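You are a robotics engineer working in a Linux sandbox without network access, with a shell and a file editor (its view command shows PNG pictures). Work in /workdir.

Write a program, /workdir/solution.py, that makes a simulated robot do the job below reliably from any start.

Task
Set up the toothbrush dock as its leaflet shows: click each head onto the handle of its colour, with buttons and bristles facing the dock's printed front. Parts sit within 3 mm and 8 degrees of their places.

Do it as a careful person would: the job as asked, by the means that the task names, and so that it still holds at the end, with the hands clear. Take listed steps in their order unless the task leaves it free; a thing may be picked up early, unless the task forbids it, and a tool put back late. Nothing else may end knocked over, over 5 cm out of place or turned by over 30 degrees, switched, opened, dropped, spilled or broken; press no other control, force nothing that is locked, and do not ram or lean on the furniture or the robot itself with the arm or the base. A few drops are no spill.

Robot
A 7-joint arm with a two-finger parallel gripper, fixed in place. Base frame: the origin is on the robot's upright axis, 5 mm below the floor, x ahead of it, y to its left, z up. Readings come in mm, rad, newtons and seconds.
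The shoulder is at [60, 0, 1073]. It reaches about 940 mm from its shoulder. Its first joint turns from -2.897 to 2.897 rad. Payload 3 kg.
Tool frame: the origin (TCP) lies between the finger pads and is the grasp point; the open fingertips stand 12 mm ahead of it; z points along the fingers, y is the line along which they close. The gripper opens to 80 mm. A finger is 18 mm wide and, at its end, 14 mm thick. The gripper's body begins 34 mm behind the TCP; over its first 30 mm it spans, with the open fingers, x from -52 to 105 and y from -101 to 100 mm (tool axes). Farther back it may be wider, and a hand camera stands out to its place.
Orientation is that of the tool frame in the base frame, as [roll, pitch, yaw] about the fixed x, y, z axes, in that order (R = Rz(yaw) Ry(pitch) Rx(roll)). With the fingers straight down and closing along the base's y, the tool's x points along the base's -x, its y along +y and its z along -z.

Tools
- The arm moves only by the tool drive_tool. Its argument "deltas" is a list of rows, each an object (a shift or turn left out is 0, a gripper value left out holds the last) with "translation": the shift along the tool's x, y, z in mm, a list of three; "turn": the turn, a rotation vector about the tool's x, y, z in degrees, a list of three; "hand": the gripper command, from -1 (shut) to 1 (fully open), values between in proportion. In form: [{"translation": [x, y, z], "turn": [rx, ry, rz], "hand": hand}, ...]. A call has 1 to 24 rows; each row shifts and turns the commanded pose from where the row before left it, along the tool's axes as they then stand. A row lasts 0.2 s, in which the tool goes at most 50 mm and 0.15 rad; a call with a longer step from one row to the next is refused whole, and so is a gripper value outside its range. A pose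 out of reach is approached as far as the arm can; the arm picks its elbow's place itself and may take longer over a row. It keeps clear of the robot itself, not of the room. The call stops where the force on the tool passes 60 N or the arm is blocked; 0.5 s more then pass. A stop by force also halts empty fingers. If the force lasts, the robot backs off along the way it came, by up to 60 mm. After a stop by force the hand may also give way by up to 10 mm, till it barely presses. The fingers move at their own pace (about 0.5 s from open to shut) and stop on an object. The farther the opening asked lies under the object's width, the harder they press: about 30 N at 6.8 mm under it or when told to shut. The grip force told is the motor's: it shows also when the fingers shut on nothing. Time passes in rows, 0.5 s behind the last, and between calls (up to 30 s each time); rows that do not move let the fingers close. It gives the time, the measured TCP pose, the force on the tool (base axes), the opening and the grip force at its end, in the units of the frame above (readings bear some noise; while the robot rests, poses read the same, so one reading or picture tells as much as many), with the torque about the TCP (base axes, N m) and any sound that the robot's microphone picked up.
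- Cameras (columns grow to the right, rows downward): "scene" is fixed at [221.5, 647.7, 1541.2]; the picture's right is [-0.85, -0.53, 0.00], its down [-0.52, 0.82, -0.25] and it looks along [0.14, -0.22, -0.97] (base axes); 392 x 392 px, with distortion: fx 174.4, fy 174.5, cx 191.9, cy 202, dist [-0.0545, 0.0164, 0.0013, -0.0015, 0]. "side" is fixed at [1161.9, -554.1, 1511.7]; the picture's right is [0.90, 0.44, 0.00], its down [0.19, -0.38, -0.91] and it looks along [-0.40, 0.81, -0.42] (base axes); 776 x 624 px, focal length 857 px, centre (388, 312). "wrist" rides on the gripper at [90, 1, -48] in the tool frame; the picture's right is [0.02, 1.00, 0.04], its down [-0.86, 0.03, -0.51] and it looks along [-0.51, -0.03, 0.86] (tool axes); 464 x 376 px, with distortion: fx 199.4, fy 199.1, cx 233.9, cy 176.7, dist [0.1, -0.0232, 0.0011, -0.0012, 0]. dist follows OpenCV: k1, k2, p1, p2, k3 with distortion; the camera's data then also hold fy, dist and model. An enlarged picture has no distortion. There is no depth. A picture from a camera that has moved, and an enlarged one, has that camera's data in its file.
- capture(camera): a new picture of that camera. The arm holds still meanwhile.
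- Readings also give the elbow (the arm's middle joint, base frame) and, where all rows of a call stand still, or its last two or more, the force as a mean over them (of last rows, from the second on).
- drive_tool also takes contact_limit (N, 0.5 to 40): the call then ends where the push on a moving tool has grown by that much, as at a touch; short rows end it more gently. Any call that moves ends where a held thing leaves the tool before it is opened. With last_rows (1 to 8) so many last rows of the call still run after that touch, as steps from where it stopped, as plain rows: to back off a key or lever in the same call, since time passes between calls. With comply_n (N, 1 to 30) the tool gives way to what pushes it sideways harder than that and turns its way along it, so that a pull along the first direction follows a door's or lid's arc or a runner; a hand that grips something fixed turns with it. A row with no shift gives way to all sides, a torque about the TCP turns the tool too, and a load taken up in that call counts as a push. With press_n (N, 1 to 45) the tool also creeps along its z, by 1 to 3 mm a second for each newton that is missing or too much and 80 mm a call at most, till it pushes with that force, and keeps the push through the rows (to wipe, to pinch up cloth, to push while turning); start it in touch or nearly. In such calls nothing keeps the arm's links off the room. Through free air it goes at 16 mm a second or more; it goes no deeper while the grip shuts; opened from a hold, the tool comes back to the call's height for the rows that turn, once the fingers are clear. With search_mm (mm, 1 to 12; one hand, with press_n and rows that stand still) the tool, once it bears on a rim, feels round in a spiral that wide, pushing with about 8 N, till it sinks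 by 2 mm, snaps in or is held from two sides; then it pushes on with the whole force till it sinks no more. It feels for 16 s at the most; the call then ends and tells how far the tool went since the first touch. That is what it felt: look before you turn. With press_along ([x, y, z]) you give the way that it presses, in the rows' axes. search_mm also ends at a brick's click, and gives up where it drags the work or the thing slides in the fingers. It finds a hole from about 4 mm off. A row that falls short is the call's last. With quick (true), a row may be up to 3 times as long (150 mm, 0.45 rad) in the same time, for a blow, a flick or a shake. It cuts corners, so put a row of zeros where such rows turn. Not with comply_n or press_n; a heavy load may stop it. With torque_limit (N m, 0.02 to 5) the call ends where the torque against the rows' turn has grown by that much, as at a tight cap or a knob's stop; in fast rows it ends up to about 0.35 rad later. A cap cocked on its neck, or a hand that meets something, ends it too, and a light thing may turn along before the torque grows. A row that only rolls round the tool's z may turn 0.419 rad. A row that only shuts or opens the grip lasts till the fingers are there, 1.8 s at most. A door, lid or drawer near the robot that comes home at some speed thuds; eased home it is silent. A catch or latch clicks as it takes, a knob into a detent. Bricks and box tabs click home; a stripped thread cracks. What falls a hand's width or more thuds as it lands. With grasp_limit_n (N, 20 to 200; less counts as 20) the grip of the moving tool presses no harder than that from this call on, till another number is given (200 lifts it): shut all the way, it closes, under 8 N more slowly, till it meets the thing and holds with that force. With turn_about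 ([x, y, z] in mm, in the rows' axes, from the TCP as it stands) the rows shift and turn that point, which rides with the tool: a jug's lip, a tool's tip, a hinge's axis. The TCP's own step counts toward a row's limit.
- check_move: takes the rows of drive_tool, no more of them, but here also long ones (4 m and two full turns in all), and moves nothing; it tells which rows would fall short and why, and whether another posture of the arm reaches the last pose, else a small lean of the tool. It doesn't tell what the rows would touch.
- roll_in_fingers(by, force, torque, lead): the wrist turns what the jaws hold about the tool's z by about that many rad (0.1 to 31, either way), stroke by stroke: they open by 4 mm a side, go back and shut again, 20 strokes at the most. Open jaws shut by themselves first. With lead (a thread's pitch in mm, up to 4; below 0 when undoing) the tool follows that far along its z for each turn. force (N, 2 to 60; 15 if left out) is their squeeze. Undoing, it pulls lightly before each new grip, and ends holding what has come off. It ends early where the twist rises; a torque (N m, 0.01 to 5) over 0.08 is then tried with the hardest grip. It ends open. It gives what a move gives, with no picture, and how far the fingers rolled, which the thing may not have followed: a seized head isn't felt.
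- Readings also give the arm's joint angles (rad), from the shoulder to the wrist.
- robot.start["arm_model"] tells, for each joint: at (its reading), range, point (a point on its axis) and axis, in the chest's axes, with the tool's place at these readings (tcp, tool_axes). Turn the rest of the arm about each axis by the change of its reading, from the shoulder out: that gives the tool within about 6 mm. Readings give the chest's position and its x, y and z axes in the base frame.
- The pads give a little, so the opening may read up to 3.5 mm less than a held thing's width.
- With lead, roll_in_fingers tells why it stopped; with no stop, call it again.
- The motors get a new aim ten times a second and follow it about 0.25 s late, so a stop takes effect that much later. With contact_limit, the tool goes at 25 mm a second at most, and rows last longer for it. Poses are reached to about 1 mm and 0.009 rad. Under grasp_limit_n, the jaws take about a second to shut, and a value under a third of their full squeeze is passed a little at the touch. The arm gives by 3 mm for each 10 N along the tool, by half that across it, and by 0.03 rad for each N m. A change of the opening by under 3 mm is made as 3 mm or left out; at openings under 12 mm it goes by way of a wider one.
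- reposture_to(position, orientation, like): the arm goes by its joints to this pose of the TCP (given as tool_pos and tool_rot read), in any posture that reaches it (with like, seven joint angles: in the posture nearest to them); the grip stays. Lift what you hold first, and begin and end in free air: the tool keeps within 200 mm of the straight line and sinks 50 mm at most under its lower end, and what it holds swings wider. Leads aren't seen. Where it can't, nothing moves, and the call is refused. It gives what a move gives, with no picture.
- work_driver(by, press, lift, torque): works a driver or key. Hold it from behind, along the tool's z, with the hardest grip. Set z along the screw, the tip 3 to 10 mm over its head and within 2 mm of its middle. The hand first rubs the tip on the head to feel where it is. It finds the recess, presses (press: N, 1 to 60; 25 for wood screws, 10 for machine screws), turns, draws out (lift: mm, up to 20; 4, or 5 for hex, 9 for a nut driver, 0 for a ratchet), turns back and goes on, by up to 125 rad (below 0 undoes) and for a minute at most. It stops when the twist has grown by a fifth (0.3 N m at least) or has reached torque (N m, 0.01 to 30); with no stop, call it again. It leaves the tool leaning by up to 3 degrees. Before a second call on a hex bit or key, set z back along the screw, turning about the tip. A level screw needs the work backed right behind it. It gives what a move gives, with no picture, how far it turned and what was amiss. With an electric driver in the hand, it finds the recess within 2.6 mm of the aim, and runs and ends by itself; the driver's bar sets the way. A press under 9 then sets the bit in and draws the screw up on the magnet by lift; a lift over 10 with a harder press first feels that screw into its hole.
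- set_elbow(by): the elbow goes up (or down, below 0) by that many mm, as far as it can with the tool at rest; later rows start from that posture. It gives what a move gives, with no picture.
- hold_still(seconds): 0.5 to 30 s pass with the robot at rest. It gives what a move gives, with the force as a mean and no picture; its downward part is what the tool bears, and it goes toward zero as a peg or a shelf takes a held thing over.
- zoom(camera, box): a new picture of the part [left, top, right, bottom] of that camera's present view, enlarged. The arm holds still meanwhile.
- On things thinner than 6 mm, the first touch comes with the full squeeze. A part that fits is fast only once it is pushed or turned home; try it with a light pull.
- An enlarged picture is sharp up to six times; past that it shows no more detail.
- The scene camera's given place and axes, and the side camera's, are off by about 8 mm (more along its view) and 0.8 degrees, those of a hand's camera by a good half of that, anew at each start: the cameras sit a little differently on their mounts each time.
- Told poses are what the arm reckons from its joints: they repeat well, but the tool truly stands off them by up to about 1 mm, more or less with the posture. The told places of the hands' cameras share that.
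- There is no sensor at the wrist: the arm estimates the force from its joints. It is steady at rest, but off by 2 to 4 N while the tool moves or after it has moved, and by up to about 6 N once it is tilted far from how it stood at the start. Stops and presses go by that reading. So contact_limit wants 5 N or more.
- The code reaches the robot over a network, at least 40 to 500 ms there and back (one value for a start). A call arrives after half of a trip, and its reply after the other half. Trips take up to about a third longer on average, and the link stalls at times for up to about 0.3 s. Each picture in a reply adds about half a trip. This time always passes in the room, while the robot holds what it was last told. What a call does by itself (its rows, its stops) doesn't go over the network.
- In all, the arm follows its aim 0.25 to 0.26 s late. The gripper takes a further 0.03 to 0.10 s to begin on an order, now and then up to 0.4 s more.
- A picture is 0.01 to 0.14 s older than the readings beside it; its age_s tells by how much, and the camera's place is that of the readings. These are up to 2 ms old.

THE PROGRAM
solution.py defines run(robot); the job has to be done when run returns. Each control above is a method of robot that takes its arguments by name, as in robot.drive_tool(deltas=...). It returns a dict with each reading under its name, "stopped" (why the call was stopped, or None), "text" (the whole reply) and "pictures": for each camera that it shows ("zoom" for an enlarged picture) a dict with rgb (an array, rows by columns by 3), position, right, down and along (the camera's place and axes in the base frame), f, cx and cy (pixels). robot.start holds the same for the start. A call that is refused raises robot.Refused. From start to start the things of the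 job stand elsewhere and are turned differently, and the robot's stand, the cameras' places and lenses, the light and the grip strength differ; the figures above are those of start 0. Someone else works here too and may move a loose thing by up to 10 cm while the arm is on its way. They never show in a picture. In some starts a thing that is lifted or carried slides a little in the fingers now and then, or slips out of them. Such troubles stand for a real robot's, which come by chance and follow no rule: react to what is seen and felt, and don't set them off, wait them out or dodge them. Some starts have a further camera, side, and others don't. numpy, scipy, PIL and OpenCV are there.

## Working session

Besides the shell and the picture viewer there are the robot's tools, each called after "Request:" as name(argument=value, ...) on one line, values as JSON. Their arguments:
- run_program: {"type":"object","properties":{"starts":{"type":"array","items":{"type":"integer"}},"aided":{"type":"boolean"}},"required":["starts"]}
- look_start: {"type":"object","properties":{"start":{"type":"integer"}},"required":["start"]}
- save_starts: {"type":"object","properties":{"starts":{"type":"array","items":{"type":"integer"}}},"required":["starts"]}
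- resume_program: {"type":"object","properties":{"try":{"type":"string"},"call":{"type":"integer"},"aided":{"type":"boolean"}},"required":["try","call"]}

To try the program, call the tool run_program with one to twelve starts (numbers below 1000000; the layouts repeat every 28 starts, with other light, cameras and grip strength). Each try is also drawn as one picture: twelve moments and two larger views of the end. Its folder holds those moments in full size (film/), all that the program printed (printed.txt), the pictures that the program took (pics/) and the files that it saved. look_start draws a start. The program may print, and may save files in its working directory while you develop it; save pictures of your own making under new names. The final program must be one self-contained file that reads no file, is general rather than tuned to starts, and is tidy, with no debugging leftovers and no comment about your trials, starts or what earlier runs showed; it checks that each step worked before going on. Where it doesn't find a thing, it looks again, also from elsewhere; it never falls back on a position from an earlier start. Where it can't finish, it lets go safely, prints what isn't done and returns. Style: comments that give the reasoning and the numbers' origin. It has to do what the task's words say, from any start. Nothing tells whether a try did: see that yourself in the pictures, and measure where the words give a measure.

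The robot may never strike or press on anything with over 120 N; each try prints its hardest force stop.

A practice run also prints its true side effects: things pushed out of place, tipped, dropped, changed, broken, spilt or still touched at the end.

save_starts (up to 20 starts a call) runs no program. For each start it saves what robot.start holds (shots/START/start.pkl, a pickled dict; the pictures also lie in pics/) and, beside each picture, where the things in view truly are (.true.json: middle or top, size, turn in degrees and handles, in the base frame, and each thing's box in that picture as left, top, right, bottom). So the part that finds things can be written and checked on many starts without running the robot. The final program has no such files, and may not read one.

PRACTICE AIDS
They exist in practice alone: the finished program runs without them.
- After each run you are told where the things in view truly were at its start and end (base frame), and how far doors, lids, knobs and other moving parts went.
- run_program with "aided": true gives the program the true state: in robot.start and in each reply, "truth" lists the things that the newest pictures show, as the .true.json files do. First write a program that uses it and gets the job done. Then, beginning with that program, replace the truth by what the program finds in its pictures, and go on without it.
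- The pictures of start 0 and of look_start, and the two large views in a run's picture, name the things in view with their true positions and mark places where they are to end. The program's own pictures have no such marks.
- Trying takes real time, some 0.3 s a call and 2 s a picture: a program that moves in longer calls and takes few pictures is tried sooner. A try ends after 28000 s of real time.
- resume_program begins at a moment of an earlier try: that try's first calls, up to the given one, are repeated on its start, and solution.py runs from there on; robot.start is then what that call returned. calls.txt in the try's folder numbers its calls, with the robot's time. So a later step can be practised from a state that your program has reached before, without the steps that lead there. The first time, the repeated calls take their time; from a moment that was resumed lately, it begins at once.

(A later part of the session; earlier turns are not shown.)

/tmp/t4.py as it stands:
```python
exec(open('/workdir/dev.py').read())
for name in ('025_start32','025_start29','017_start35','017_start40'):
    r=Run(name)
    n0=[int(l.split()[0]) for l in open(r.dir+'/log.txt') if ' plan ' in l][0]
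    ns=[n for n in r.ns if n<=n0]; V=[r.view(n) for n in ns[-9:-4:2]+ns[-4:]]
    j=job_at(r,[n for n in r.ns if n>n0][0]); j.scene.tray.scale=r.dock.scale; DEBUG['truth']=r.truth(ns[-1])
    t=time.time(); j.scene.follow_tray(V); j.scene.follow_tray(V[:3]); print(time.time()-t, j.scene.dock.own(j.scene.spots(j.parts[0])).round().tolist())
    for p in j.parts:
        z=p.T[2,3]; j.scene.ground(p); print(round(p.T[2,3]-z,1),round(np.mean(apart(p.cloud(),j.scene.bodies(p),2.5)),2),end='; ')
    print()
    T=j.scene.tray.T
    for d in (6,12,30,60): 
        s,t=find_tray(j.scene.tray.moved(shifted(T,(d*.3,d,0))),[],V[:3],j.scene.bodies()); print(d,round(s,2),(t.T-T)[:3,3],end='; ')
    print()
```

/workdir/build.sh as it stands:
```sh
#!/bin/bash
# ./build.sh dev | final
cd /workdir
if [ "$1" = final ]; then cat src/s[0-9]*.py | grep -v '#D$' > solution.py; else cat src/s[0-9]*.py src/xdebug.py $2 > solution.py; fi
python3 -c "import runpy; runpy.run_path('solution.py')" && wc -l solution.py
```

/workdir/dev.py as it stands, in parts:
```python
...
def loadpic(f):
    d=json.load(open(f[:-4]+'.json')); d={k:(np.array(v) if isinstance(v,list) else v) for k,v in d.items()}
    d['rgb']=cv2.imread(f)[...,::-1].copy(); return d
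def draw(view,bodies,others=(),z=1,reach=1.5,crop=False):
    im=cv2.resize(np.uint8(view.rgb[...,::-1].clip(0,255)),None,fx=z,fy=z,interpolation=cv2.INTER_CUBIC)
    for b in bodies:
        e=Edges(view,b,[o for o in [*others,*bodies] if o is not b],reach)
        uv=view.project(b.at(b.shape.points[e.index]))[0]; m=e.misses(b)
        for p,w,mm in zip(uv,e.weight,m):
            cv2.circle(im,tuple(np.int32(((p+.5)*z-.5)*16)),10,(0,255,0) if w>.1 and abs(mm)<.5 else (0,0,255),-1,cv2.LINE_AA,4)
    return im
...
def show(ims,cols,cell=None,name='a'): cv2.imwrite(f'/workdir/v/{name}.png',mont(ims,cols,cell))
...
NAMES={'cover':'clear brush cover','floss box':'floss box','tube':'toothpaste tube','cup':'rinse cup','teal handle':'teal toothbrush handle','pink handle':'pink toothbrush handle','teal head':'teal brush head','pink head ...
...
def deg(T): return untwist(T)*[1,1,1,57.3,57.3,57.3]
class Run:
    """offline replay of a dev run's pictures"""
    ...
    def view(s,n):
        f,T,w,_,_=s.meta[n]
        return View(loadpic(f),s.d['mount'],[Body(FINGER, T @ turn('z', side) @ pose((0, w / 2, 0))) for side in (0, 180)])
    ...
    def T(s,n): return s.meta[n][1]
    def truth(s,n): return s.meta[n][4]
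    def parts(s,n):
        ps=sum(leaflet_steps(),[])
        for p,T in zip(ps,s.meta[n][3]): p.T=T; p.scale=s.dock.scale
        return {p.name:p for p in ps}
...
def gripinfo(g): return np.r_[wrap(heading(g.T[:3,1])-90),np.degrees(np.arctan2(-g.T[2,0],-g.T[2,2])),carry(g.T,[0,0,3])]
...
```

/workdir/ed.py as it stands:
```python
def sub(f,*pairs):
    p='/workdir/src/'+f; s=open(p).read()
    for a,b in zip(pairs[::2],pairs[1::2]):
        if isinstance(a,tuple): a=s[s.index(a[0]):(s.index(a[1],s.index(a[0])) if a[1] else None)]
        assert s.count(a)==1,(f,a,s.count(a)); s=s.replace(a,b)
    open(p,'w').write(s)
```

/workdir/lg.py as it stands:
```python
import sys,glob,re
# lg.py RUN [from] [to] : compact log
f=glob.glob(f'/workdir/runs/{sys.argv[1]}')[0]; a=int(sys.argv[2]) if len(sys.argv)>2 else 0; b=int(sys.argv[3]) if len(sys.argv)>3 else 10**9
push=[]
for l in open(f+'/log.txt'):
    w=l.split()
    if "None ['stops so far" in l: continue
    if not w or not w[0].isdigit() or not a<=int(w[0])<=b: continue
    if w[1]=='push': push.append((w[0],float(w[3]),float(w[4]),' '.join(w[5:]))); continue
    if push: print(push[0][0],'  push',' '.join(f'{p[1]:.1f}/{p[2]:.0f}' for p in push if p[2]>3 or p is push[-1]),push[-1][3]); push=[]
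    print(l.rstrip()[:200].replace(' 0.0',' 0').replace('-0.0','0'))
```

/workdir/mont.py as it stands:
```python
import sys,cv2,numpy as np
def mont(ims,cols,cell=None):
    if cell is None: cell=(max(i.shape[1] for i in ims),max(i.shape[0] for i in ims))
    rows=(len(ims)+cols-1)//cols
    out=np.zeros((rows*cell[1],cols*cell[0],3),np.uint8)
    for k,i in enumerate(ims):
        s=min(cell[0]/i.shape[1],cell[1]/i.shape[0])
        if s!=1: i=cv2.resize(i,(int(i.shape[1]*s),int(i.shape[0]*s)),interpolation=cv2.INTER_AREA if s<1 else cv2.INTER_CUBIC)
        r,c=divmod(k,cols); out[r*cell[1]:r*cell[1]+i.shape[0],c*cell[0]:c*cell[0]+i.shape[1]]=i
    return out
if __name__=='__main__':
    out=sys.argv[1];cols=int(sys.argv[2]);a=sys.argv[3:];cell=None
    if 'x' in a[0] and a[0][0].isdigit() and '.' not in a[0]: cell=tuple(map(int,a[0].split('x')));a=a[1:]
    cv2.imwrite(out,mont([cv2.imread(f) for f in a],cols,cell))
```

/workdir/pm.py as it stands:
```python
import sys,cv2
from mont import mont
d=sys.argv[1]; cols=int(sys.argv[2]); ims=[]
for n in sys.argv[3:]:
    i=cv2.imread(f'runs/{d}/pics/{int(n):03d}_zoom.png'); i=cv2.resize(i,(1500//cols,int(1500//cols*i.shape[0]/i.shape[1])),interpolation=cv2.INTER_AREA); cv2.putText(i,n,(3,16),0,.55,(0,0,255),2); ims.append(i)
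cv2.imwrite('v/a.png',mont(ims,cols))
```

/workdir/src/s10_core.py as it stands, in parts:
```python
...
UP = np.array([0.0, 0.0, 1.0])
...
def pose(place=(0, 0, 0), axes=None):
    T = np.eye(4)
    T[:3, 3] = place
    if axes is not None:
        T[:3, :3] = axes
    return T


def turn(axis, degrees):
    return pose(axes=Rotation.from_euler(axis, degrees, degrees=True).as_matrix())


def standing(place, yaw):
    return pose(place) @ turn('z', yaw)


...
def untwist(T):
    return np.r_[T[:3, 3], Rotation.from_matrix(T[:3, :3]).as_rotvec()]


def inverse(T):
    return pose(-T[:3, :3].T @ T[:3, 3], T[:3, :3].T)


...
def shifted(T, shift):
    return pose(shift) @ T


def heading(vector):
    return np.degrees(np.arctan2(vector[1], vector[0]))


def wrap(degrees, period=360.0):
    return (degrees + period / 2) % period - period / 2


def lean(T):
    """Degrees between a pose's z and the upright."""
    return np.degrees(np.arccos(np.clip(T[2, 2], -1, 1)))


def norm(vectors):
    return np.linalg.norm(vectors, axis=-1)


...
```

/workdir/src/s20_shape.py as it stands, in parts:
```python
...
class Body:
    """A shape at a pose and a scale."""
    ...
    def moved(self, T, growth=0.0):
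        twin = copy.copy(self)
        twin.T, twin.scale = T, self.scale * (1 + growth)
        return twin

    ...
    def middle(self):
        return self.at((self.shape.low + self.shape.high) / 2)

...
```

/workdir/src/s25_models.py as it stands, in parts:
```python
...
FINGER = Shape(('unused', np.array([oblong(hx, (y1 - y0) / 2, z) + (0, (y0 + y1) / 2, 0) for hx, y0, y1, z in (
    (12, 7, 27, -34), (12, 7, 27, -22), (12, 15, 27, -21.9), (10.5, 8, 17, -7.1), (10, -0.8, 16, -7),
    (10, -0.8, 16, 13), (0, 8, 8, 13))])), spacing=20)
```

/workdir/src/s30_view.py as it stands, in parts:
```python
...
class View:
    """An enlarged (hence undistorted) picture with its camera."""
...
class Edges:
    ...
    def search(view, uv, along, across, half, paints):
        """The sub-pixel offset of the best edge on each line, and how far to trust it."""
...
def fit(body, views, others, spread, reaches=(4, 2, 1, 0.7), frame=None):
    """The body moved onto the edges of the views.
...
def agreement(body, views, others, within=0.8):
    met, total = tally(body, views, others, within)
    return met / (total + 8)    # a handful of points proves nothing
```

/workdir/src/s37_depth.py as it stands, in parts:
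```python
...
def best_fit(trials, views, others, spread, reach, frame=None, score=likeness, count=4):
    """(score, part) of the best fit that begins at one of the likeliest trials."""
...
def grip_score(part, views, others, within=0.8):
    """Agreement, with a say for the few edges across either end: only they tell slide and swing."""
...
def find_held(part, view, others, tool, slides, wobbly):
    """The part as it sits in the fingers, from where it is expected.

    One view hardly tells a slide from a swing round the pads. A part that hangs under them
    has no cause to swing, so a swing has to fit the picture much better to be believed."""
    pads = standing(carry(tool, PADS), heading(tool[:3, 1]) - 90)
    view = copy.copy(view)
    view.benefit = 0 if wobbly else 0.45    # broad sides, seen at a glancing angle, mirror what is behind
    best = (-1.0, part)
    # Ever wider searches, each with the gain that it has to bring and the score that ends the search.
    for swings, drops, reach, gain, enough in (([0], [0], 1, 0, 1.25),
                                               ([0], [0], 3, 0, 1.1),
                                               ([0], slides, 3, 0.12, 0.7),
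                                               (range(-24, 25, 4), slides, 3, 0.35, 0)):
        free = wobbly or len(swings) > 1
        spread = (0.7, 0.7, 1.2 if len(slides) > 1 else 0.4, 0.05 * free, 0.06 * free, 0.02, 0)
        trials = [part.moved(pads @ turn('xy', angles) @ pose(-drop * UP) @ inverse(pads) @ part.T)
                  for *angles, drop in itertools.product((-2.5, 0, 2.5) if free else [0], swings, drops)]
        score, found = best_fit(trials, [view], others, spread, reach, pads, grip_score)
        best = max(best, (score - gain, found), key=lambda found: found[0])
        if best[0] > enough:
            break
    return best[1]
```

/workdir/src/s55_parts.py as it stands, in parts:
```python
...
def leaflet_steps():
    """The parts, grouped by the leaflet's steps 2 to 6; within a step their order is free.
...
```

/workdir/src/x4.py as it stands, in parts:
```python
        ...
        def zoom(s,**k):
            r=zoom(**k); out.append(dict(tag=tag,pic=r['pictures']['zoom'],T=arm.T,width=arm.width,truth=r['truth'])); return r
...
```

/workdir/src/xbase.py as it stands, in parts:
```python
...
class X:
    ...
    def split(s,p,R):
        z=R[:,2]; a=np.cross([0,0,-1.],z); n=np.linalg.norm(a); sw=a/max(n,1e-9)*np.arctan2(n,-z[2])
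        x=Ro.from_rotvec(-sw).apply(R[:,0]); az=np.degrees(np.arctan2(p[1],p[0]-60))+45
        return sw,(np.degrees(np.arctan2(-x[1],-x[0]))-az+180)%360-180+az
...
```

Request:
run_program(starts=[14,42], aided=true)

```text
start 14: the program ran to its end; ended at 980 s after 540 calls; force stops 0; side effects: none; picture: runs/035_start14/film.png
truly, at the start (base frame, mm): toothbrush dock middle [650.0, 149.0, 842.0], turned -62.0 degrees; teal toothbrush handle middle [493.0, 465.0, 893.0], turned -46.0 degrees; pink toothbrush handle middle [472.0, 522.0, 893.0], turned -135.0 degrees; yellow brush head middle [362.0, 503.0, 856.0], turned 129.0 degrees; yellow brush head middle [407.0, 365.0, 856.0], turned -156.0 degrees; clear brush cover middle [511.0, 383.0, 864.0], turned -136.0 degrees; floss box middle [444.0, 348.0, 845.0], turned -71.0 degrees; toothpaste tube middle [457.0, 290.0, 878.0], turned -38.0 degrees; rinse cup middle [539.0, 323.0, 859.0], turned -72.0 degrees; teal brush head middle [392.0, 464.0, 856.0], turned -18.0 degrees; pink brush head middle [414.0, 421.0, 856.0], turned -104.0 degrees; toothbrush dock leaflet middle [818.0, -207.0, 953.0], turned -57.0 degrees
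truly, at the end (base frame, mm): toothbrush dock middle [650.0, 149.0, 842.0], turned -62.0 degrees; teal toothbrush handle middle [637.0, 191.0, 909.0], turned -65.0 degrees; pink toothbrush handle middle [662.0, 145.0, 909.0], turned -64.0 degrees; yellow brush head middle [708.0, 84.0, 879.0], turned -62.0 degrees; yellow brush head middle [698.0, 105.0, 879.0], turned -63.0 degrees; clear brush cover middle [704.0, 95.0, 879.0], turned 117.0 degrees; floss box middle [649.0, 82.0, 861.0], turned -62.0 degrees; toothpaste tube middle [688.0, 30.0, 893.0], turned 119.0 degrees; rinse cup middle [599.0, 245.0, 874.0], turned -73.0 degrees; teal brush head middle [637.0, 191.0, 989.0], turned -61.0 degrees; pink brush head middle [661.0, 144.0, 989.0], turned -62.0 degrees; print key middle [821.0, 204.0, 864.0], slid to -0.0 (shut 0.0, open 2.0); next name key middle [809.0, 236.0, 864.0], slid to -0.0 (shut 0.0, open 2.0); printer power key middle [796.0, 268.0, 864.0], slid to -0.0 (shut 0.0, open 2.0); label printer middle [867.0, 240.0, 842.0], turned -68.0 degrees; teaspoon middle [751.0, 330.0, 828.0], turned 48.0 degrees
truly, parts that move: printer power key slides from 0 (shut) to 2 (open) mm: -0 at the start, -0 to -0 on the way, -0 at the end; print key slides from 0 (shut) to 2 (open) mm: -0 at the start, -0 to -0 on the way, -0 at the end; next name key slides from 0 (shut) to 2 (open) mm: -0 at the start, -0 to -0 on the way, -0 at the end; left drawer slides from 0 (shut) to 340 (open) mm: 0 at the start, 0 to 0 on the way, 0 at the end; scale tare button slides from 0 (shut) to 2 (open) mm: -0 at the start, -0 to -0 on the way, -0 at the end; thermometer key slides from 0 (shut) to 2 (open) mm: -0 at the start, -0 to -0 on the way, -0 at the end; tape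 cover turns from 0 (shut) to 115 (open) degrees: -0 at the start, -0 to -0 on the way, -0 at the end

start 42: the program ran to its end; ended at 873 s after 511 calls; force stops 0; side effects: none; picture: runs/035_start42/film.png
truly, at the start (base frame, mm): toothbrush dock middle [650.0, 149.0, 842.0], turned -62.0 degrees; teal toothbrush handle middle [493.0, 465.0, 893.0], turned -46.0 degrees; pink toothbrush handle middle [472.0, 522.0, 893.0], turned -135.0 degrees; yellow brush head middle [363.0, 502.0, 856.0], turned 129.0 degrees; yellow brush head middle [408.0, 365.0, 856.0], turned -156.0 degrees; clear brush cover middle [511.0, 383.0, 864.0], turned -136.0 degrees; floss box middle [444.0, 348.0, 845.0], turned -71.0 degrees; toothpaste tube middle [457.0, 290.0, 878.0], turned -38.0 degrees; rinse cup middle [539.0, 322.0, 859.0], turned -73.0 degrees; teal brush head middle [392.0, 464.0, 856.0], turned -18.0 degrees; pink brush head middle [415.0, 420.0, 856.0], turned -104.0 degrees
truly, at the end (base frame, mm): toothbrush dock middle [649.0, 148.0, 842.0], turned -62.0 degrees; teal toothbrush handle middle [636.0, 191.0, 909.0], turned -66.0 degrees; pink toothbrush handle middle [661.0, 144.0, 909.0], turned -59.0 degrees; yellow brush head middle [708.0, 83.0, 879.0], turned -62.0 degrees; yellow brush head middle [697.0, 104.0, 879.0], turned -63.0 degrees; clear brush cover middle [704.0, 94.0, 879.0], turned -63.0 degrees; floss box middle [649.0, 81.0, 861.0], turned -62.0 degrees; toothpaste tube middle [689.0, 30.0, 893.0], turned 118.0 degrees; rinse cup middle [599.0, 244.0, 874.0], turned -91.0 degrees; teal brush head middle [636.0, 190.0, 989.0], turned -62.0 degrees; pink brush head middle [661.0, 144.0, 989.0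], turned -63.0 degrees; print key middle [821.0, 204.0, 864.0], slid to -0.0 (shut 0.0, open 2.0); next name key middle [809.0, 236.0, 864.0], slid to -0.0 (shut 0.0, open 2.0); printer power key middle [796.0, 267.0, 864.0], slid to -0.0 (shut 0.0, open 2.0); label printer middle [867.0, 239.0, 842.0], turned -68.0 degrees; teaspoon middle [752.0, 329.0, 828.0], turned 48.0 degrees
truly, parts that move: print key slides from 0 (shut) to 2 (open) mm: -0 at the start, -0 to -0 on the way, -0 at the end; next name key slides from 0 (shut) to 2 (open) mm: -0 at the start, -0 to -0 on the way, -0 at the end; printer power key slides from 0 (shut) to 2 (open) mm: -0 at the start, -0 to -0 on the way, -0 at the end; left drawer slides from 0 (shut) to 340 (open) mm: 0 at the start, 0 to 0 on the way, 0 at the end; scale tare button slides from 0 (shut) to 2 (open) mm: -0 at the start, -0 to -0 on the way, -0 at the end; thermometer key slides from 0 (shut) to 2 (open) mm: -0 at the start, -0 to -0 on the way, -0 at the end; tape cover turns from 0 (shut) to 115 (open) degrees: -0 at the start, -0 to -0 on the way, -0 at the end
```

```bash
cd /workdir && for s in 14 42; do python3 lg.py 035_start$s 50 150 | grep -v "found [tpcf]" | cut -c1-150 | head -24; echo; done; grep -h "plan.*head" runs/0[2-3]*/log.txt | awk -F'[][]' '{split($2,a," "); y=a[1]<0?-a[1]:a[1]; print int(y+0.5), a[2]}' | sort | uniq -c | sort -rn | head -20; python3 pm.py 034_start14 3 82 85 94 97 374 376
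```

```text
53 unwind [0.9 -0.3 0 2.2 0 1.2 0] [0.9 -0.4 0 2.2 0 1.3 0] rce: 0.1|joint angles: [0.89, -0.443, 024, 2.238, 012, 1.349, 01]|elbow: [20.1, -46.1, 139
59 found right yellow head 5 0.85 err 1.1 -0.1 1.3 yaw 2 tilt 0/0
59 found left yellow head 5 0.90 err 1.0 1.2 1.2 yaw 2 tilt 0/0
59 tray 0.78 [463.1 409.6 821.6] [[462.0, 409.0, 830.0]]
59 plan right yellow head 1 3.04 [0.0 0 0 -2.8 56.9] [88.0 24.0 28.0] 01
64  see [0.9 0.2 -0.1 0 0 0.1] 0.92 err 0.4 0.5 1.2 yaw 2 tilt 0/0
67  see [0.1 0.1 -0.4 0 0 0.4] 0.90 err 0.2 0.5 1.1 yaw 2 tilt 0/0
70  shut 11.50 12.34 55.00
74  held [-0.4 -1.3 -0.6 -1.5 0.3 0] 0.89 err 0.9 -0.5 0.4 yaw 2 tilt 2/2 11.20 54.90
75  base [0.4 -0.3 -0.5 0 0 0] 0.96
77  held [-0.3 -1.8 -0.4 -2.0 0.2 0] 0.91 err 0.5 -0.2 0.3 yaw 2 tilt 0/1 11.20 54.90
78  base [0.5 -0.3 -0.6 0 0 0] 0.96
83   push -0.2/6 -0.2/12 -0.1/18 [0.5 -0.3]
96 plan left yellow head 1 11.31 [90.0 -10.0 0 0 56.9] [-112.0 0 20.0] 00
100  review teal handle 0.52 91.32
100  review pink handle 0.47 45.21
101  see [0.4 0.6 0.2 0 0 -0.5] 0.93 err 1.0 0.5 1.3 yaw 1 tilt 0/0
104  see [0.2 0.2 -0.6 0 0 -0.4] 0.94 err 1.0 0.2 0.9 yaw 1 tilt 0/0
107  shut 10.90 12.53 55.30
111  held [-0.5 0.1 -0.5 0.2 0.3 0] 0.91 err 1.2 0.2 0.9 yaw 1 tilt 0/0 10.90 55.10
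112  base [-0.4 -0.3 -0.5 0 0 -0.1] 0.85
114  held [-0.5 0 -0.4 0 0.4 0] 0.91 err 1.1 -0.3 1.1 yaw 1 tilt 0/0 10.90 55.30
115  base [-0.4 -0.5 -0.4 0 0 0] 0.83
120   push -0.1/6 -0.1/12 [0.2 0.6]

53 unwind [0.9 -0.7 0 2.5 0 1.4 0] [0.8 -0.4 0.2 2.2 0.1 1.4 -0.1] ce: 0|joint angles: [0.75, -0.447, 0.152, 2.234, 066, 1.351, 056]|elbow: [5.0, -34.
59 found right yellow head 5 0.87 err -0.6 0.7 -0.7 yaw 2 tilt 0/0
59 found left yellow head 5 0.92 err -0.5 0.5 -0.8 yaw -1 tilt 0/0
59 tray 0.81 [462.7 409.2 818.8] [[463.0, 409.0, 830.0]]
59 plan right yellow head 1 3.17 [0.0 0 0 -2.8 57.0] [88.0 24.0 28.0] 02
64  see [-0.2 0.2 0.1 0 0 0.9] 0.92 err -0.7 0.4 -0.6 yaw 2 tilt 0/0
67  see [-0.1 0.1 0.2 0 0 0.7] 0.89 err -0.7 0.3 -0.4 yaw 3 tilt 0/0
70  shut 11.20 12.36 66.90
74  held [-0.3 -0.9 -0.3 -1.5 0.2 0] 0.91 err 0.4 -0.3 -0.7 yaw 1 tilt 2/2 11.20 67.50
75  base [0.3 0.1 0 0 0 0] 0.97
77  held [-0.5 -1.1 -0.5 -1.6 0.3 -0.1] 0.91 err 0.5 -0.4 -1.0 yaw 1 tilt 0/1 11.20 67.00
78  base [0.1 0.1 -0.1 0 0 0] 0.97
83   push -0.2/7 -0.2/13 [0.7 0.4]
95 plan left yellow head 1 11.74 [90.0 -10.0 0 0 57.0] [-112.0 0 20.0] 00
99  review teal handle 0.63 64.43
100  see [0 0.5 0.1 0 0 0.8] 0.95 err -0.3 0 -0.7 yaw 0 tilt 0/0
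103  see [0 0 0.1 0 0 0.3] 0.94 err -0.3 0.1 -0.6 yaw 0 tilt 0/0
106  shut 10.80 12.56 66.60
110  held [-0.3 0.2 0.4 0.1 0 0] 0.92 err -0.2 -0.2 -0.6 yaw 1 tilt 0/1 10.80 66.90
111  base [0.2 -0.4 0 0 0 -0.1] 0.86
113  held [-0.3 0.2 0.4 0 -0.1 0] 0.91 err 0.4 -0.4 -0.3 yaw 1 tilt 0/1 10.80 67.30
114  base [0.0 -0.2 0 0 0 -0.1] 0.85
119   push 0.0/6 0.3/12 [1.4 0.6]
125 plan left yellow head 1 3.64 [0.0 0 0 -2.8 57.0] [64.0 24.0 28.0] 02

     82 0 
     62 0 0.0
     45 180 0.0
     21 90 0.0
     16 180 -10.0
      9 90 -10.0
      6 0 -10.0
      5 90 10.0
      4 180 10.0
      4 0 10.0
      3 180 -20.0
      2 90 -94.1
      2 90 -20.0
      2 0 -40.0
      1 90 60.0
      1 90 -81.7
      1 90 -77.1
      1 90 -75.1
      1 90 -73.9
      1 90 -60.0
```

View /workdir/v/a.png

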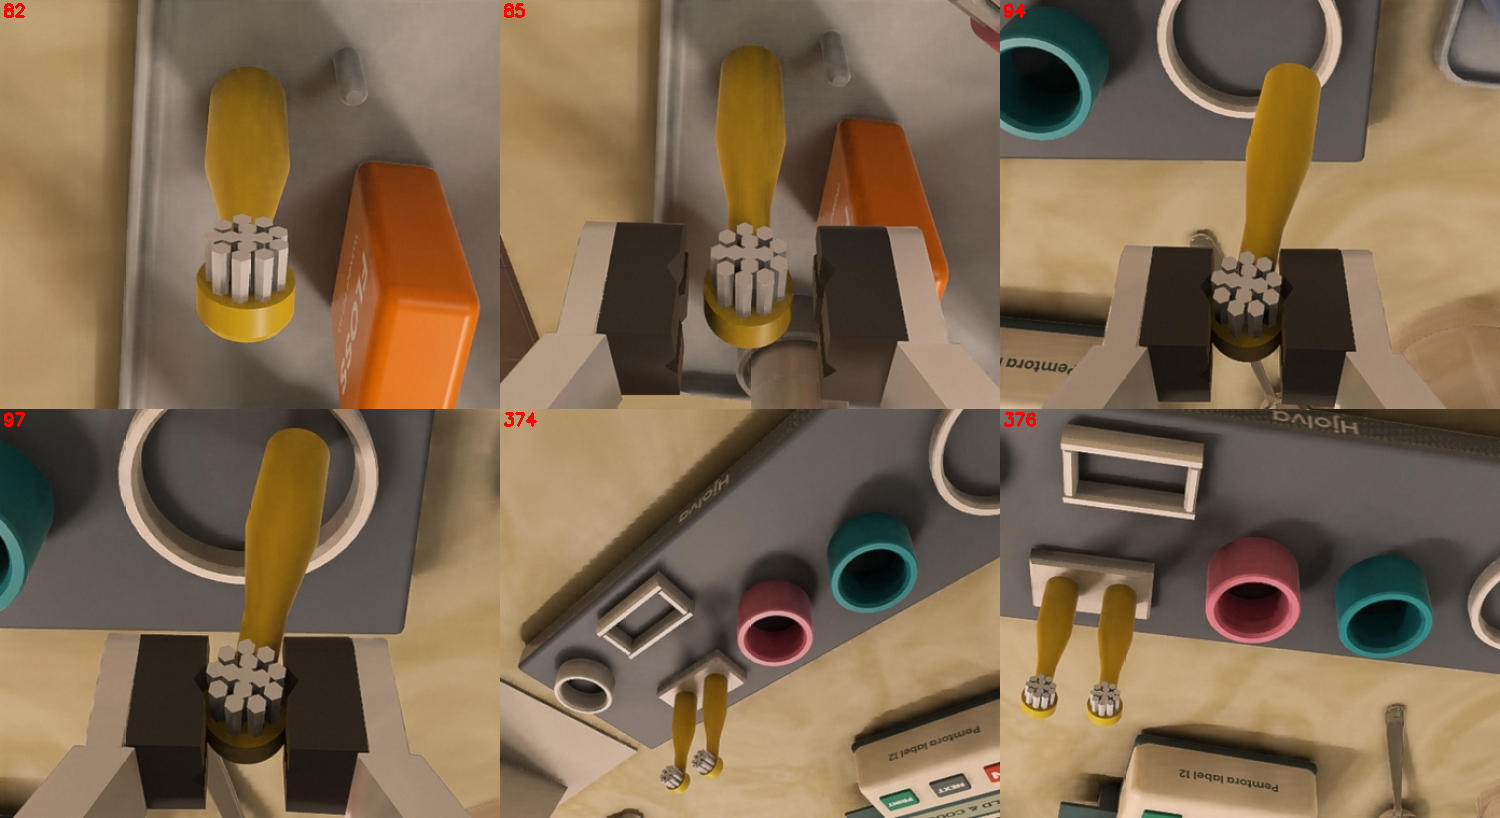

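```bash
cd /workdir && cat > pc.py <<'E'
import sys,glob,os
d='runs/'+sys.argv[1]
z=[int(l.split()[0]) for l in open(d+'/calls.txt') if 'zoom' in l]
p=sorted(int(os.path.basename(f).split('_')[0]) for f in glob.glob(d+'/pics/*zoom.png'))
m=dict(zip(p,z)); print({int(n):m[int(n)] for n in sys.argv[2:]})
E
python3 pc.py 034_start14 85 94 329 331 336 346 349 374 376 380 393 396 414 416 421; cat > solution.py <<'E'
def run(robot):
    r=robot.capture(camera='wrist')
    for t in r['truth']:
        if 'yellow' in t['name'] or t['name']=='toothbrush dock' or 'cover' in t['name']: print(t['name'],t.get('centre'),t.get('yaw'),t.get('tilt'))
    raise SystemExit('probe only')
E
```

```text
{85: 68, 94: 75, 329: 290, 331: 292, 336: 296, 346: 306, 349: 309, 374: 332, 376: 334, 380: 338, 393: 350, 396: 353, 414: 371, 416: 373, 421: 377}
```

Request:
resume_program(try="034_start14", call=334, aided=true)

```text
start 14: the program crashed; ended at 688 s after 1 calls; force stops 0; side effects: none; picture: runs/036_start14/film.png
truly, at the start (base frame, mm): toothbrush dock middle [650.0, 149.0, 842.0], turned -62.0 degrees; teal toothbrush handle middle [493.0, 465.0, 893.0], turned -46.0 degrees; pink toothbrush handle middle [472.0, 522.0, 893.0], turned -135.0 degrees; yellow brush head middle [362.0, 503.0, 856.0], turned 129.0 degrees; yellow brush head middle [407.0, 365.0, 856.0], turned -156.0 degrees; clear brush cover middle [511.0, 383.0, 864.0], turned -136.0 degrees; floss box middle [444.0, 348.0, 845.0], turned -71.0 degrees; toothpaste tube middle [457.0, 290.0, 878.0], turned -38.0 degrees; rinse cup middle [539.0, 323.0, 859.0], turned -72.0 degrees; teal brush head middle [392.0, 464.0, 856.0], turned -18.0 degrees; pink brush head middle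 [414.0, 421.0, 856.0], turned -104.0 degrees; toothbrush dock leaflet middle [818.0, -207.0, 953.0], turned -57.0 degrees
truly, at the end (base frame, mm): toothbrush dock middle [650.0, 149.0, 842.0], turned -62.0 degrees; teal toothbrush handle middle [493.0, 465.0, 893.0], turned -46.0 degrees; pink toothbrush handle middle [472.0, 522.0, 893.0], turned -135.0 degrees; yellow brush head middle [698.0, 105.0, 879.0], turned -63.0 degrees; yellow brush head middle [708.0, 84.0, 879.0], turned -70.0 degrees; clear brush cover middle [511.0, 383.0, 864.0], turned -136.0 degrees; floss box middle [444.0, 348.0, 845.0], turned -71.0 degrees; toothpaste tube middle [457.0, 290.0, 878.0], turned -38.0 degrees; rinse cup middle [539.0, 323.0, 859.0], turned -72.0 degrees; teal brush head middle [392.0, 464.0, 856.0], turned -18.0 degrees; pink brush head middle [414.0, 421.0, 856.0], turned -104.0 degrees; print key middle [821.0, 204.0, 864.0], slid to -0.0 (shut 0.0, open 2.0); next name key middle [809.0, 236.0, 864.0], slid to -0.0 (shut 0.0, open 2.0); printer power key middle [796.0, 268.0, 864.0], slid to -0.0 (shut 0.0, open 2.0); label printer middle [867.0, 240.0, 842.0], turned -68.0 degrees; thermometer key middle [888.0, -31.0, 832.0], slid to -0.0 (shut 0.0, open 2.0)
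truly, parts that move: printer power key slides from 0 (shut) to 2 (open) mm: -0 at the start, -0 to -0 on the way, -0 at the end; print key slides from 0 (shut) to 2 (open) mm: -0 at the start, -0 to -0 on the way, -0 at the end; next name key slides from 0 (shut) to 2 (open) mm: -0 at the start, -0 to -0 on the way, -0 at the end; left drawer slides from 0 (shut) to 340 (open) mm: 0 at the start, 0 to 0 on the way, 0 at the end; tape cover turns from 0 (shut) to 115 (open) degrees: -0 at the start, -0 to -0 on the way, -0 at the end; scale tare button slides from 0 (shut) to 2 (open) mm: -0 at the start, -0 to -0 on the way, -0 at the end; thermometer key slides from 0 (shut) to 2 (open) mm: -0 at the start, -0 to -0 on the way, -0 at the end
toothbrush dock [650.0, 149.0, 842.0] -62.0 0
yellow brush head [698.0, 105.0, 879.0] -63.0 0
yellow brush head [708.0, 84.0, 879.0] -70.0 0
clear brush cover [511.0, 383.0, 864.0] -136.0 0
probe only
```

```bash
cd /workdir && ./build.sh dev >/dev/null; cat > t5.py <<'E'
exec(open('dev.py').read())
import re,collections
note=lambda *a:0
R=collections.defaultdict(list)
for name in ['033_start91','033_start93','033_start113','033_start116','033_start120','033_start124','033_start125','035_start14','035_start42','032_start58','032_start59','032_start88']:
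    r=Run(name)
    for l in open(r.dir+'/log.txt'):
        m=re.match(r'(\d+) inspect ([a-z ]+) 2 ',l)
        if not m or not ('head' in m[2] or 'handle' in m[2] or 'tube' in m[2]): continue
        n=int(m[1]); ns=[k for k in r.ns if k<=n][-2:]; views=[r.view(k) for k in ns]; P=r.parts(n); p=P[m[2]]
        bodies=[b for b in P.values() if b.T is not None]
        dock=fit(r.dock,views,bodies,(2,2,2,0,0,.005,0),(3,1.5,.8))
        for v in views: v.T=shifted(v.T,UP*(r.dock.T-dock.T)[2,3])
        others=[b for b in bodies if b is not p]+[r.dock]
        c=[t for t in r.truth(n) if t['name']==NAMES.get(p.name,'yellow brush head')]
        t=min(c,key=lambda t:norm(t['centre']-p.middle()))
        for off in (-8,0,8):
            q=p.moved(standing(p.T[:3,3],t['yaw']+off))
            for pr in (.1,.3):
                f=fit(q,views,others,(2,2,4,.03,.03,pr,0),(5,3,1.5,.8))
                R[(m[2].split()[-1],pr,off)].append(wrap(heading(f.T[:3,0])-t['yaw'],180))
            f=fit(q,views,others,(2,2,4,.03,.03,.3,0),(5,3,1.5,.8,.5,.5))
            R[(m[2].split()[-1],'fine',off)].append(wrap(heading(f.T[:3,0])-t['yaw'],180))
for k in sorted(R,key=str): v=np.array(R[k]); print(k,len(v),v.mean().round(1),v.std().round(1),v.min().round(1),v.max().round(1))
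E
time python3 t5.py
```

```text
('handle', 'fine', -8) 52 0.0 1.2 -2.5 2.4
('handle', 'fine', 0) 52 0.4 1.3 -2.4 2.4
('handle', 'fine', 8) 52 0.6 1.3 -2.4 2.5
('handle', 0.1, -8) 52 -1.3 0.6 -3.1 -0.4
('handle', 0.1, 0) 52 0.2 0.8 -2.2 1.8
('handle', 0.1, 8) 52 2.0 1.0 0.6 7.5
('handle', 0.3, -8) 52 0.1 0.9 -2.4 1.9
('handle', 0.3, 0) 52 0.3 1.0 -2.3 2.1
('handle', 0.3, 8) 52 0.6 1.0 -2.0 2.4
('head', 'fine', -8) 48 -0.3 1.8 -5.8 2.3
('head', 'fine', 0) 48 1.1 1.1 -2.0 3.3
('head', 'fine', 8) 48 2.2 1.5 -0.9 6.6
('head', 0.1, -8) 48 -5.2 1.3 -7.5 -2.5
('head', 0.1, 0) 48 0.6 0.6 -1.0 1.7
('head', 0.1, 8) 48 5.5 1.1 3.2 8.9
('head', 0.3, -8) 48 -0.9 2.1 -6.9 2.7
('head', 0.3, 0) 48 1.0 1.3 -2.2 3.4
('head', 0.3, 8) 48 2.5 1.5 -0.0 7.6
('tube', 'fine', -8) 24 0.5 0.5 0.0 2.1
('tube', 'fine', 0) 24 0.5 0.5 0.0 2.1
('tube', 'fine', 8) 24 0.6 0.5 0.1 2.1
('tube', 0.1, -8) 24 0.1 0.2 -0.4 0.5
('tube', 0.1, 0) 24 0.6 0.3 0.2 1.5
('tube', 0.1, 8) 24 1.3 0.4 0.7 2.4
('tube', 0.3, -8) 24 0.6 0.3 0.2 1.6
('tube', 0.3, 0) 24 0.6 0.3 0.2 1.7
('tube', 0.3, 8) 24 0.7 0.3 0.3 1.8
real	1m12.774s
user	1m12.381s
sys	0m0.136s
```

```bash
cd /workdir && python3 - <<'E'
s=open('t5.py').read()
a=s.index("            for pr in"); b=s.index("for k in sorted(R")
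s=s[:a]+'''            for pr in (.5,1.):
              for nm,re_ in (('a',(5,3,1.5,.8)),('b',(5,3,1.5,.8,.5,.5))):
                f=fit(q,views,others,(2,2,4,.03,.03,pr,0),re_)
                R[('yellow' if 'yellow' in m[2] else m[2].split()[-1],pr,nm,off)].append(wrap(heading(f.T[:3,0])-t['yaw'],180))
'''+s[b:]
s=s.replace(" or 'tube' in m[2]","").replace("(-8,0,8)","(-8,8)")
open('t5.py','w').write(s)
E
python3 t5.py
```

```text
('handle', 0.5, 'a', -8) 52 0.2 1.0 -2.3 2.0
('handle', 0.5, 'a', 8) 52 0.4 1.0 -2.2 2.3
('handle', 0.5, 'b', -8) 52 0.3 1.3 -2.5 2.4
('handle', 0.5, 'b', 8) 52 0.5 1.3 -2.4 2.5
('handle', 1.0, 'a', -8) 52 0.3 1.0 -2.3 2.1
('handle', 1.0, 'a', 8) 52 0.4 1.0 -2.3 2.2
('handle', 1.0, 'b', -8) 52 0.3 1.3 -2.5 2.5
('handle', 1.0, 'b', 8) 52 0.5 1.3 -2.4 2.5
('head', 0.5, 'a', -8) 24 0.2 1.1 -2.3 1.8
('head', 0.5, 'a', 8) 24 1.8 1.7 -0.8 7.5
('head', 0.5, 'b', -8) 24 0.5 1.2 -2.2 2.2
('head', 0.5, 'b', 8) 24 1.6 1.3 -0.6 6.5
('head', 1.0, 'a', -8) 24 0.6 0.9 -1.1 2.1
('head', 1.0, 'a', 8) 24 1.5 1.6 -0.9 7.5
('head', 1.0, 'b', -8) 24 0.9 0.9 -0.9 2.6
('head', 1.0, 'b', 8) 24 1.3 1.4 -1.2 6.5
('yellow', 0.5, 'a', -8) 24 0.1 2.4 -6.3 3.1
('yellow', 0.5, 'a', 8) 24 2.2 1.4 -1.8 4.2
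('yellow', 0.5, 'b', -8) 24 0.4 2.1 -6.5 2.7
('yellow', 0.5, 'b', 8) 24 2.0 1.4 -1.8 4.5
('yellow', 1.0, 'a', -8) 24 0.9 2.0 -2.7 3.6
('yellow', 1.0, 'a', 8) 24 1.7 1.5 -2.4 4.0
('yellow', 1.0, 'b', -8) 24 1.2 1.3 -2.1 3.5
('yellow', 1.0, 'b', 8) 24 1.6 1.3 -2.0 4.0
```

```bash
cd /workdir && cat ed.py && python3 - <<'E'
exec(open('ed.py').read())
sub('s37_depth.py',('    # Ever wider searches','        score, found = best_fit(trials, [view]'),'''    few, many = (-2.5, 0, 2.5) if wobbly else [0], range(-24, 25, 4)
    # Ever wider searches, each with the gain that it has to bring and the score that ends the search.
    for cants, swings, drops, reach, gain, enough in ((few, [0], [0], 1, 0, 1.25),
                                                      (few, [0], [0], 3, 0, 1.1),
                                                      (many if wobbly else few, [0], slides, 3, 0.12, 0.7),
                                                      ((-2.5, 0, 2.5), many, slides, 3, 0.35, 0)):
        free = len(cants) > 1
        spread = (0.7, 0.7, 1.2 if len(slides) > 1 else 0.4, 0.05 * free, 0.06 * free, 0.02, 0)
        trials = [part.moved(pads @ turn('xy', angles) @ pose(-drop * UP) @ inverse(pads) @ part.T)
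                  for *angles, drop in itertools.product(cants, swings, drops)]
''')
E
sed -n '/^def find_held/,$p' src/s37_depth.py; cat > t6.py <<'E'
exec(open('dev.py').read())
r=Run('035_start14'); seat=inverse(pose(r.d['start']['tool_pos'],Rotation.from_euler('xyz',r.d['start']['tool_rot']).as_matrix()))@View(r.d['start']['pictures']['wrist']).told
ims=[]
for n in (94,97):
    pic=loadpic(f'runs/034_start14/pics/{n:03d}_zoom.png'); T=View(pic).told@inverse(seat)
    v=View(pic,r.d['mount'],[Body(FINGER,T@turn('z',s)@pose((0,10.9/2,0))) for s in (0,180)])
    p=leaflet_steps()[0][0]; p.scale=r.dock.scale
    g=min(p.grips,key=lambda g:norm(gripinfo(g)-[90,-10,0,0,57])); p.T=T@inverse(g.T); print(lean(p.T))
    f=find_held(p,v,[r.dock],T,[0],True); print(deg(inverse(p.T)@f.T),agreement(f,[v],[r.dock]),grip_score(f,[v],[r.dock]),agreement(p,[v],[r.dock]))
    ims.append(draw(v,[f]))
show(ims,2)
E
python3 t6.py
```

```text
def sub(f,*pairs):
    p='/workdir/src/'+f; s=open(p).read()
    for a,b in zip(pairs[::2],pairs[1::2]):
        if isinstance(a,tuple): a=s[s.index(a[0]):(s.index(a[1],s.index(a[0])) if a[1] else None)]
        assert s.count(a)==1,(f,a,s.count(a)); s=s.replace(a,b)
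    open(p,'w').write(s)
def find_held(part, view, others, tool, slides, wobbly):
    """The part as it sits in the fingers, from where it is expected.

    One view hardly tells a slide from a swing round the pads. A part that hangs under them
    has no cause to swing, so a swing has to fit the picture much better to be believed."""
    pads = standing(carry(tool, PADS), heading(tool[:3, 1]) - 90)
    view = copy.copy(view)
    view.benefit = 0 if wobbly else 0.45    # broad sides, seen at a glancing angle, mirror what is behind
    best = (-1.0, part)
    few, many = (-2.5, 0, 2.5) if wobbly else [0], range(-24, 25, 4)
    # Ever wider searches, each with the gain that it has to bring and the score that ends the search.
    for cants, swings, drops, reach, gain, enough in ((few, [0], [0], 1, 0, 1.25),
                                                      (few, [0], [0], 3, 0, 1.1),
                                                      (many if wobbly else few, [0], slides, 3, 0.12, 0.7),
                                                      ((-2.5, 0, 2.5), many, slides, 3, 0.35, 0)):
        free = len(cants) > 1
        spread = (0.7, 0.7, 1.2 if len(slides) > 1 else 0.4, 0.05 * free, 0.06 * free, 0.02, 0)
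        trials = [part.moved(pads @ turn('xy', angles) @ pose(-drop * UP) @ inverse(pads) @ part.T)
                  for *angles, drop in itertools.product(cants, swings, drops)]
        score, found = best_fit(trials, [view], others, spread, reach, pads, grip_score)
        best = max(best, (score - gain, found), key=lambda found: found[0])
        if best[0] > enough:
            break
    return best[1]


0.23912229125081097
[-8.81 -0.47  0.63 -0.39  8.83 -0.02] 0.5929090743895497 0.5571434083902723 0.2238485933199225
0.0
[-10.44  -0.97   0.94  -0.88  10.66  -0.12] 0.5978838987900423 0.5699307927294591 0.20376411602768096
```

View /workdir/v/a.png

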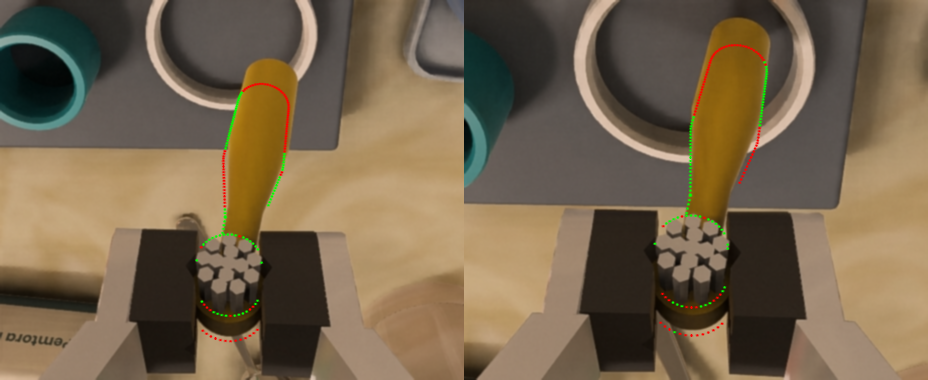

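```bash
cd /workdir && grep -n "cants" src/s37_depth.py | head -3
```

```text
239:    for cants, swings, drops, reach, gain, enough in ((few, [0], [0], 1, 0, 1.25),
243:        free = len(cants) > 1
246:                  for *angles, drop in itertools.product(cants, swings, drops)]
```

```bash
cd /workdir && python3 - <<'E'
exec(open('ed.py').read())
sub('s37_depth.py',('        trials = [part.moved(pads @ turn','        score, found = best_fit(trials, [view]'),'''        cant = np.degrees(untwist(inverse(pads) @ best[1].T @ inverse(part.T) @ pads)[3])    # as found so far
        trials = [part.moved(pads @ turn('xy', angles) @ pose(-drop * UP) @ inverse(pads) @ part.T)
                  for *angles, drop in itertools.product(np.add(cants, cant), swings, drops)]
''')
E
python3 t6.py; python3 pm.py 034_start14 4 81 82 85 95
```

```text
0.23912229125081097
[-10.49  -9.06   1.69  -9.22  10.53  -0.66] 0.8557308867028413 1.0350839533408014 0.2238485933199225
0.0
[-10.6   -9.24   1.8   -9.62  10.72  -1.05] 0.8450175034788105 1.0249058388524974 0.20376411602768096
```

```bash
cd /workdir && sed -n 60,80p runs/034_start14/calls.txt | tr '\n' ';'; ls bench | head; cat t4.py | head -40
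```

```text
60 161.0 s drive_tool;61 166.7 s drive_tool;62 172.2 s drive_tool;63 175.6 s drive_tool;64 175.8 s zoom;65 176.2 s zoom;66 178.8 s drive_tool;67 179.7 s drive_tool;68 179.9 s zoom;69 180.9 s drive_tool;70 181.9 s drive_tool;71 183.4 s drive_tool;72 185.9 s drive_tool;73 191.7 s drive_tool;74 193.7 s drive_tool;75 193.9 s zoom;76 196.7 s zoom;77 199.2 s drive_tool;78 199.4 s zoom;79 202.3 s zoom;80 203.4 s drive_tool;014_start10_049.pkl
014_start11_050.pkl
014_start12_049.pkl
014_start13_051.pkl
014_start3_052.pkl
014_start5_050.pkl
014_start7_049.pkl
014_start8_049.pkl
014_start9_050.pkl
015_start0_049.pkl
exec(open('dev.py').read())
r=Run('032_start91'); j=full_job(r,282); s=j.scene; p=j.P['floss box']
print(s.dock.own(p.middle()),(inverse(s.dock.T)@p.T)[:3,:3])
room=s.room(p); G=p.all_grips(room.cloud); print(len(G),len(p.all_grips(NOTHING)))
for g in G: print(gripinfo(g),round(g.cost,1),round(g.width,1),g.rights,round(room.clearance(p.T@g.approach,g.opening),1),round(j.arm.spare(p.T@g.approach)))
print(len(j.takes(p)))
ims=[draw(r.view(n),[p],s.bodies(p)) for n in r.ns if 274<=n<=282][:2]
r=Run('032_start89')
for n in (152,155):
    j=job_at(r,n); c=j.P['cover']; ims.append(draw(r.view(n),[c],j.scene.bodies(c)))
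show(ims,2,(620,500))
```

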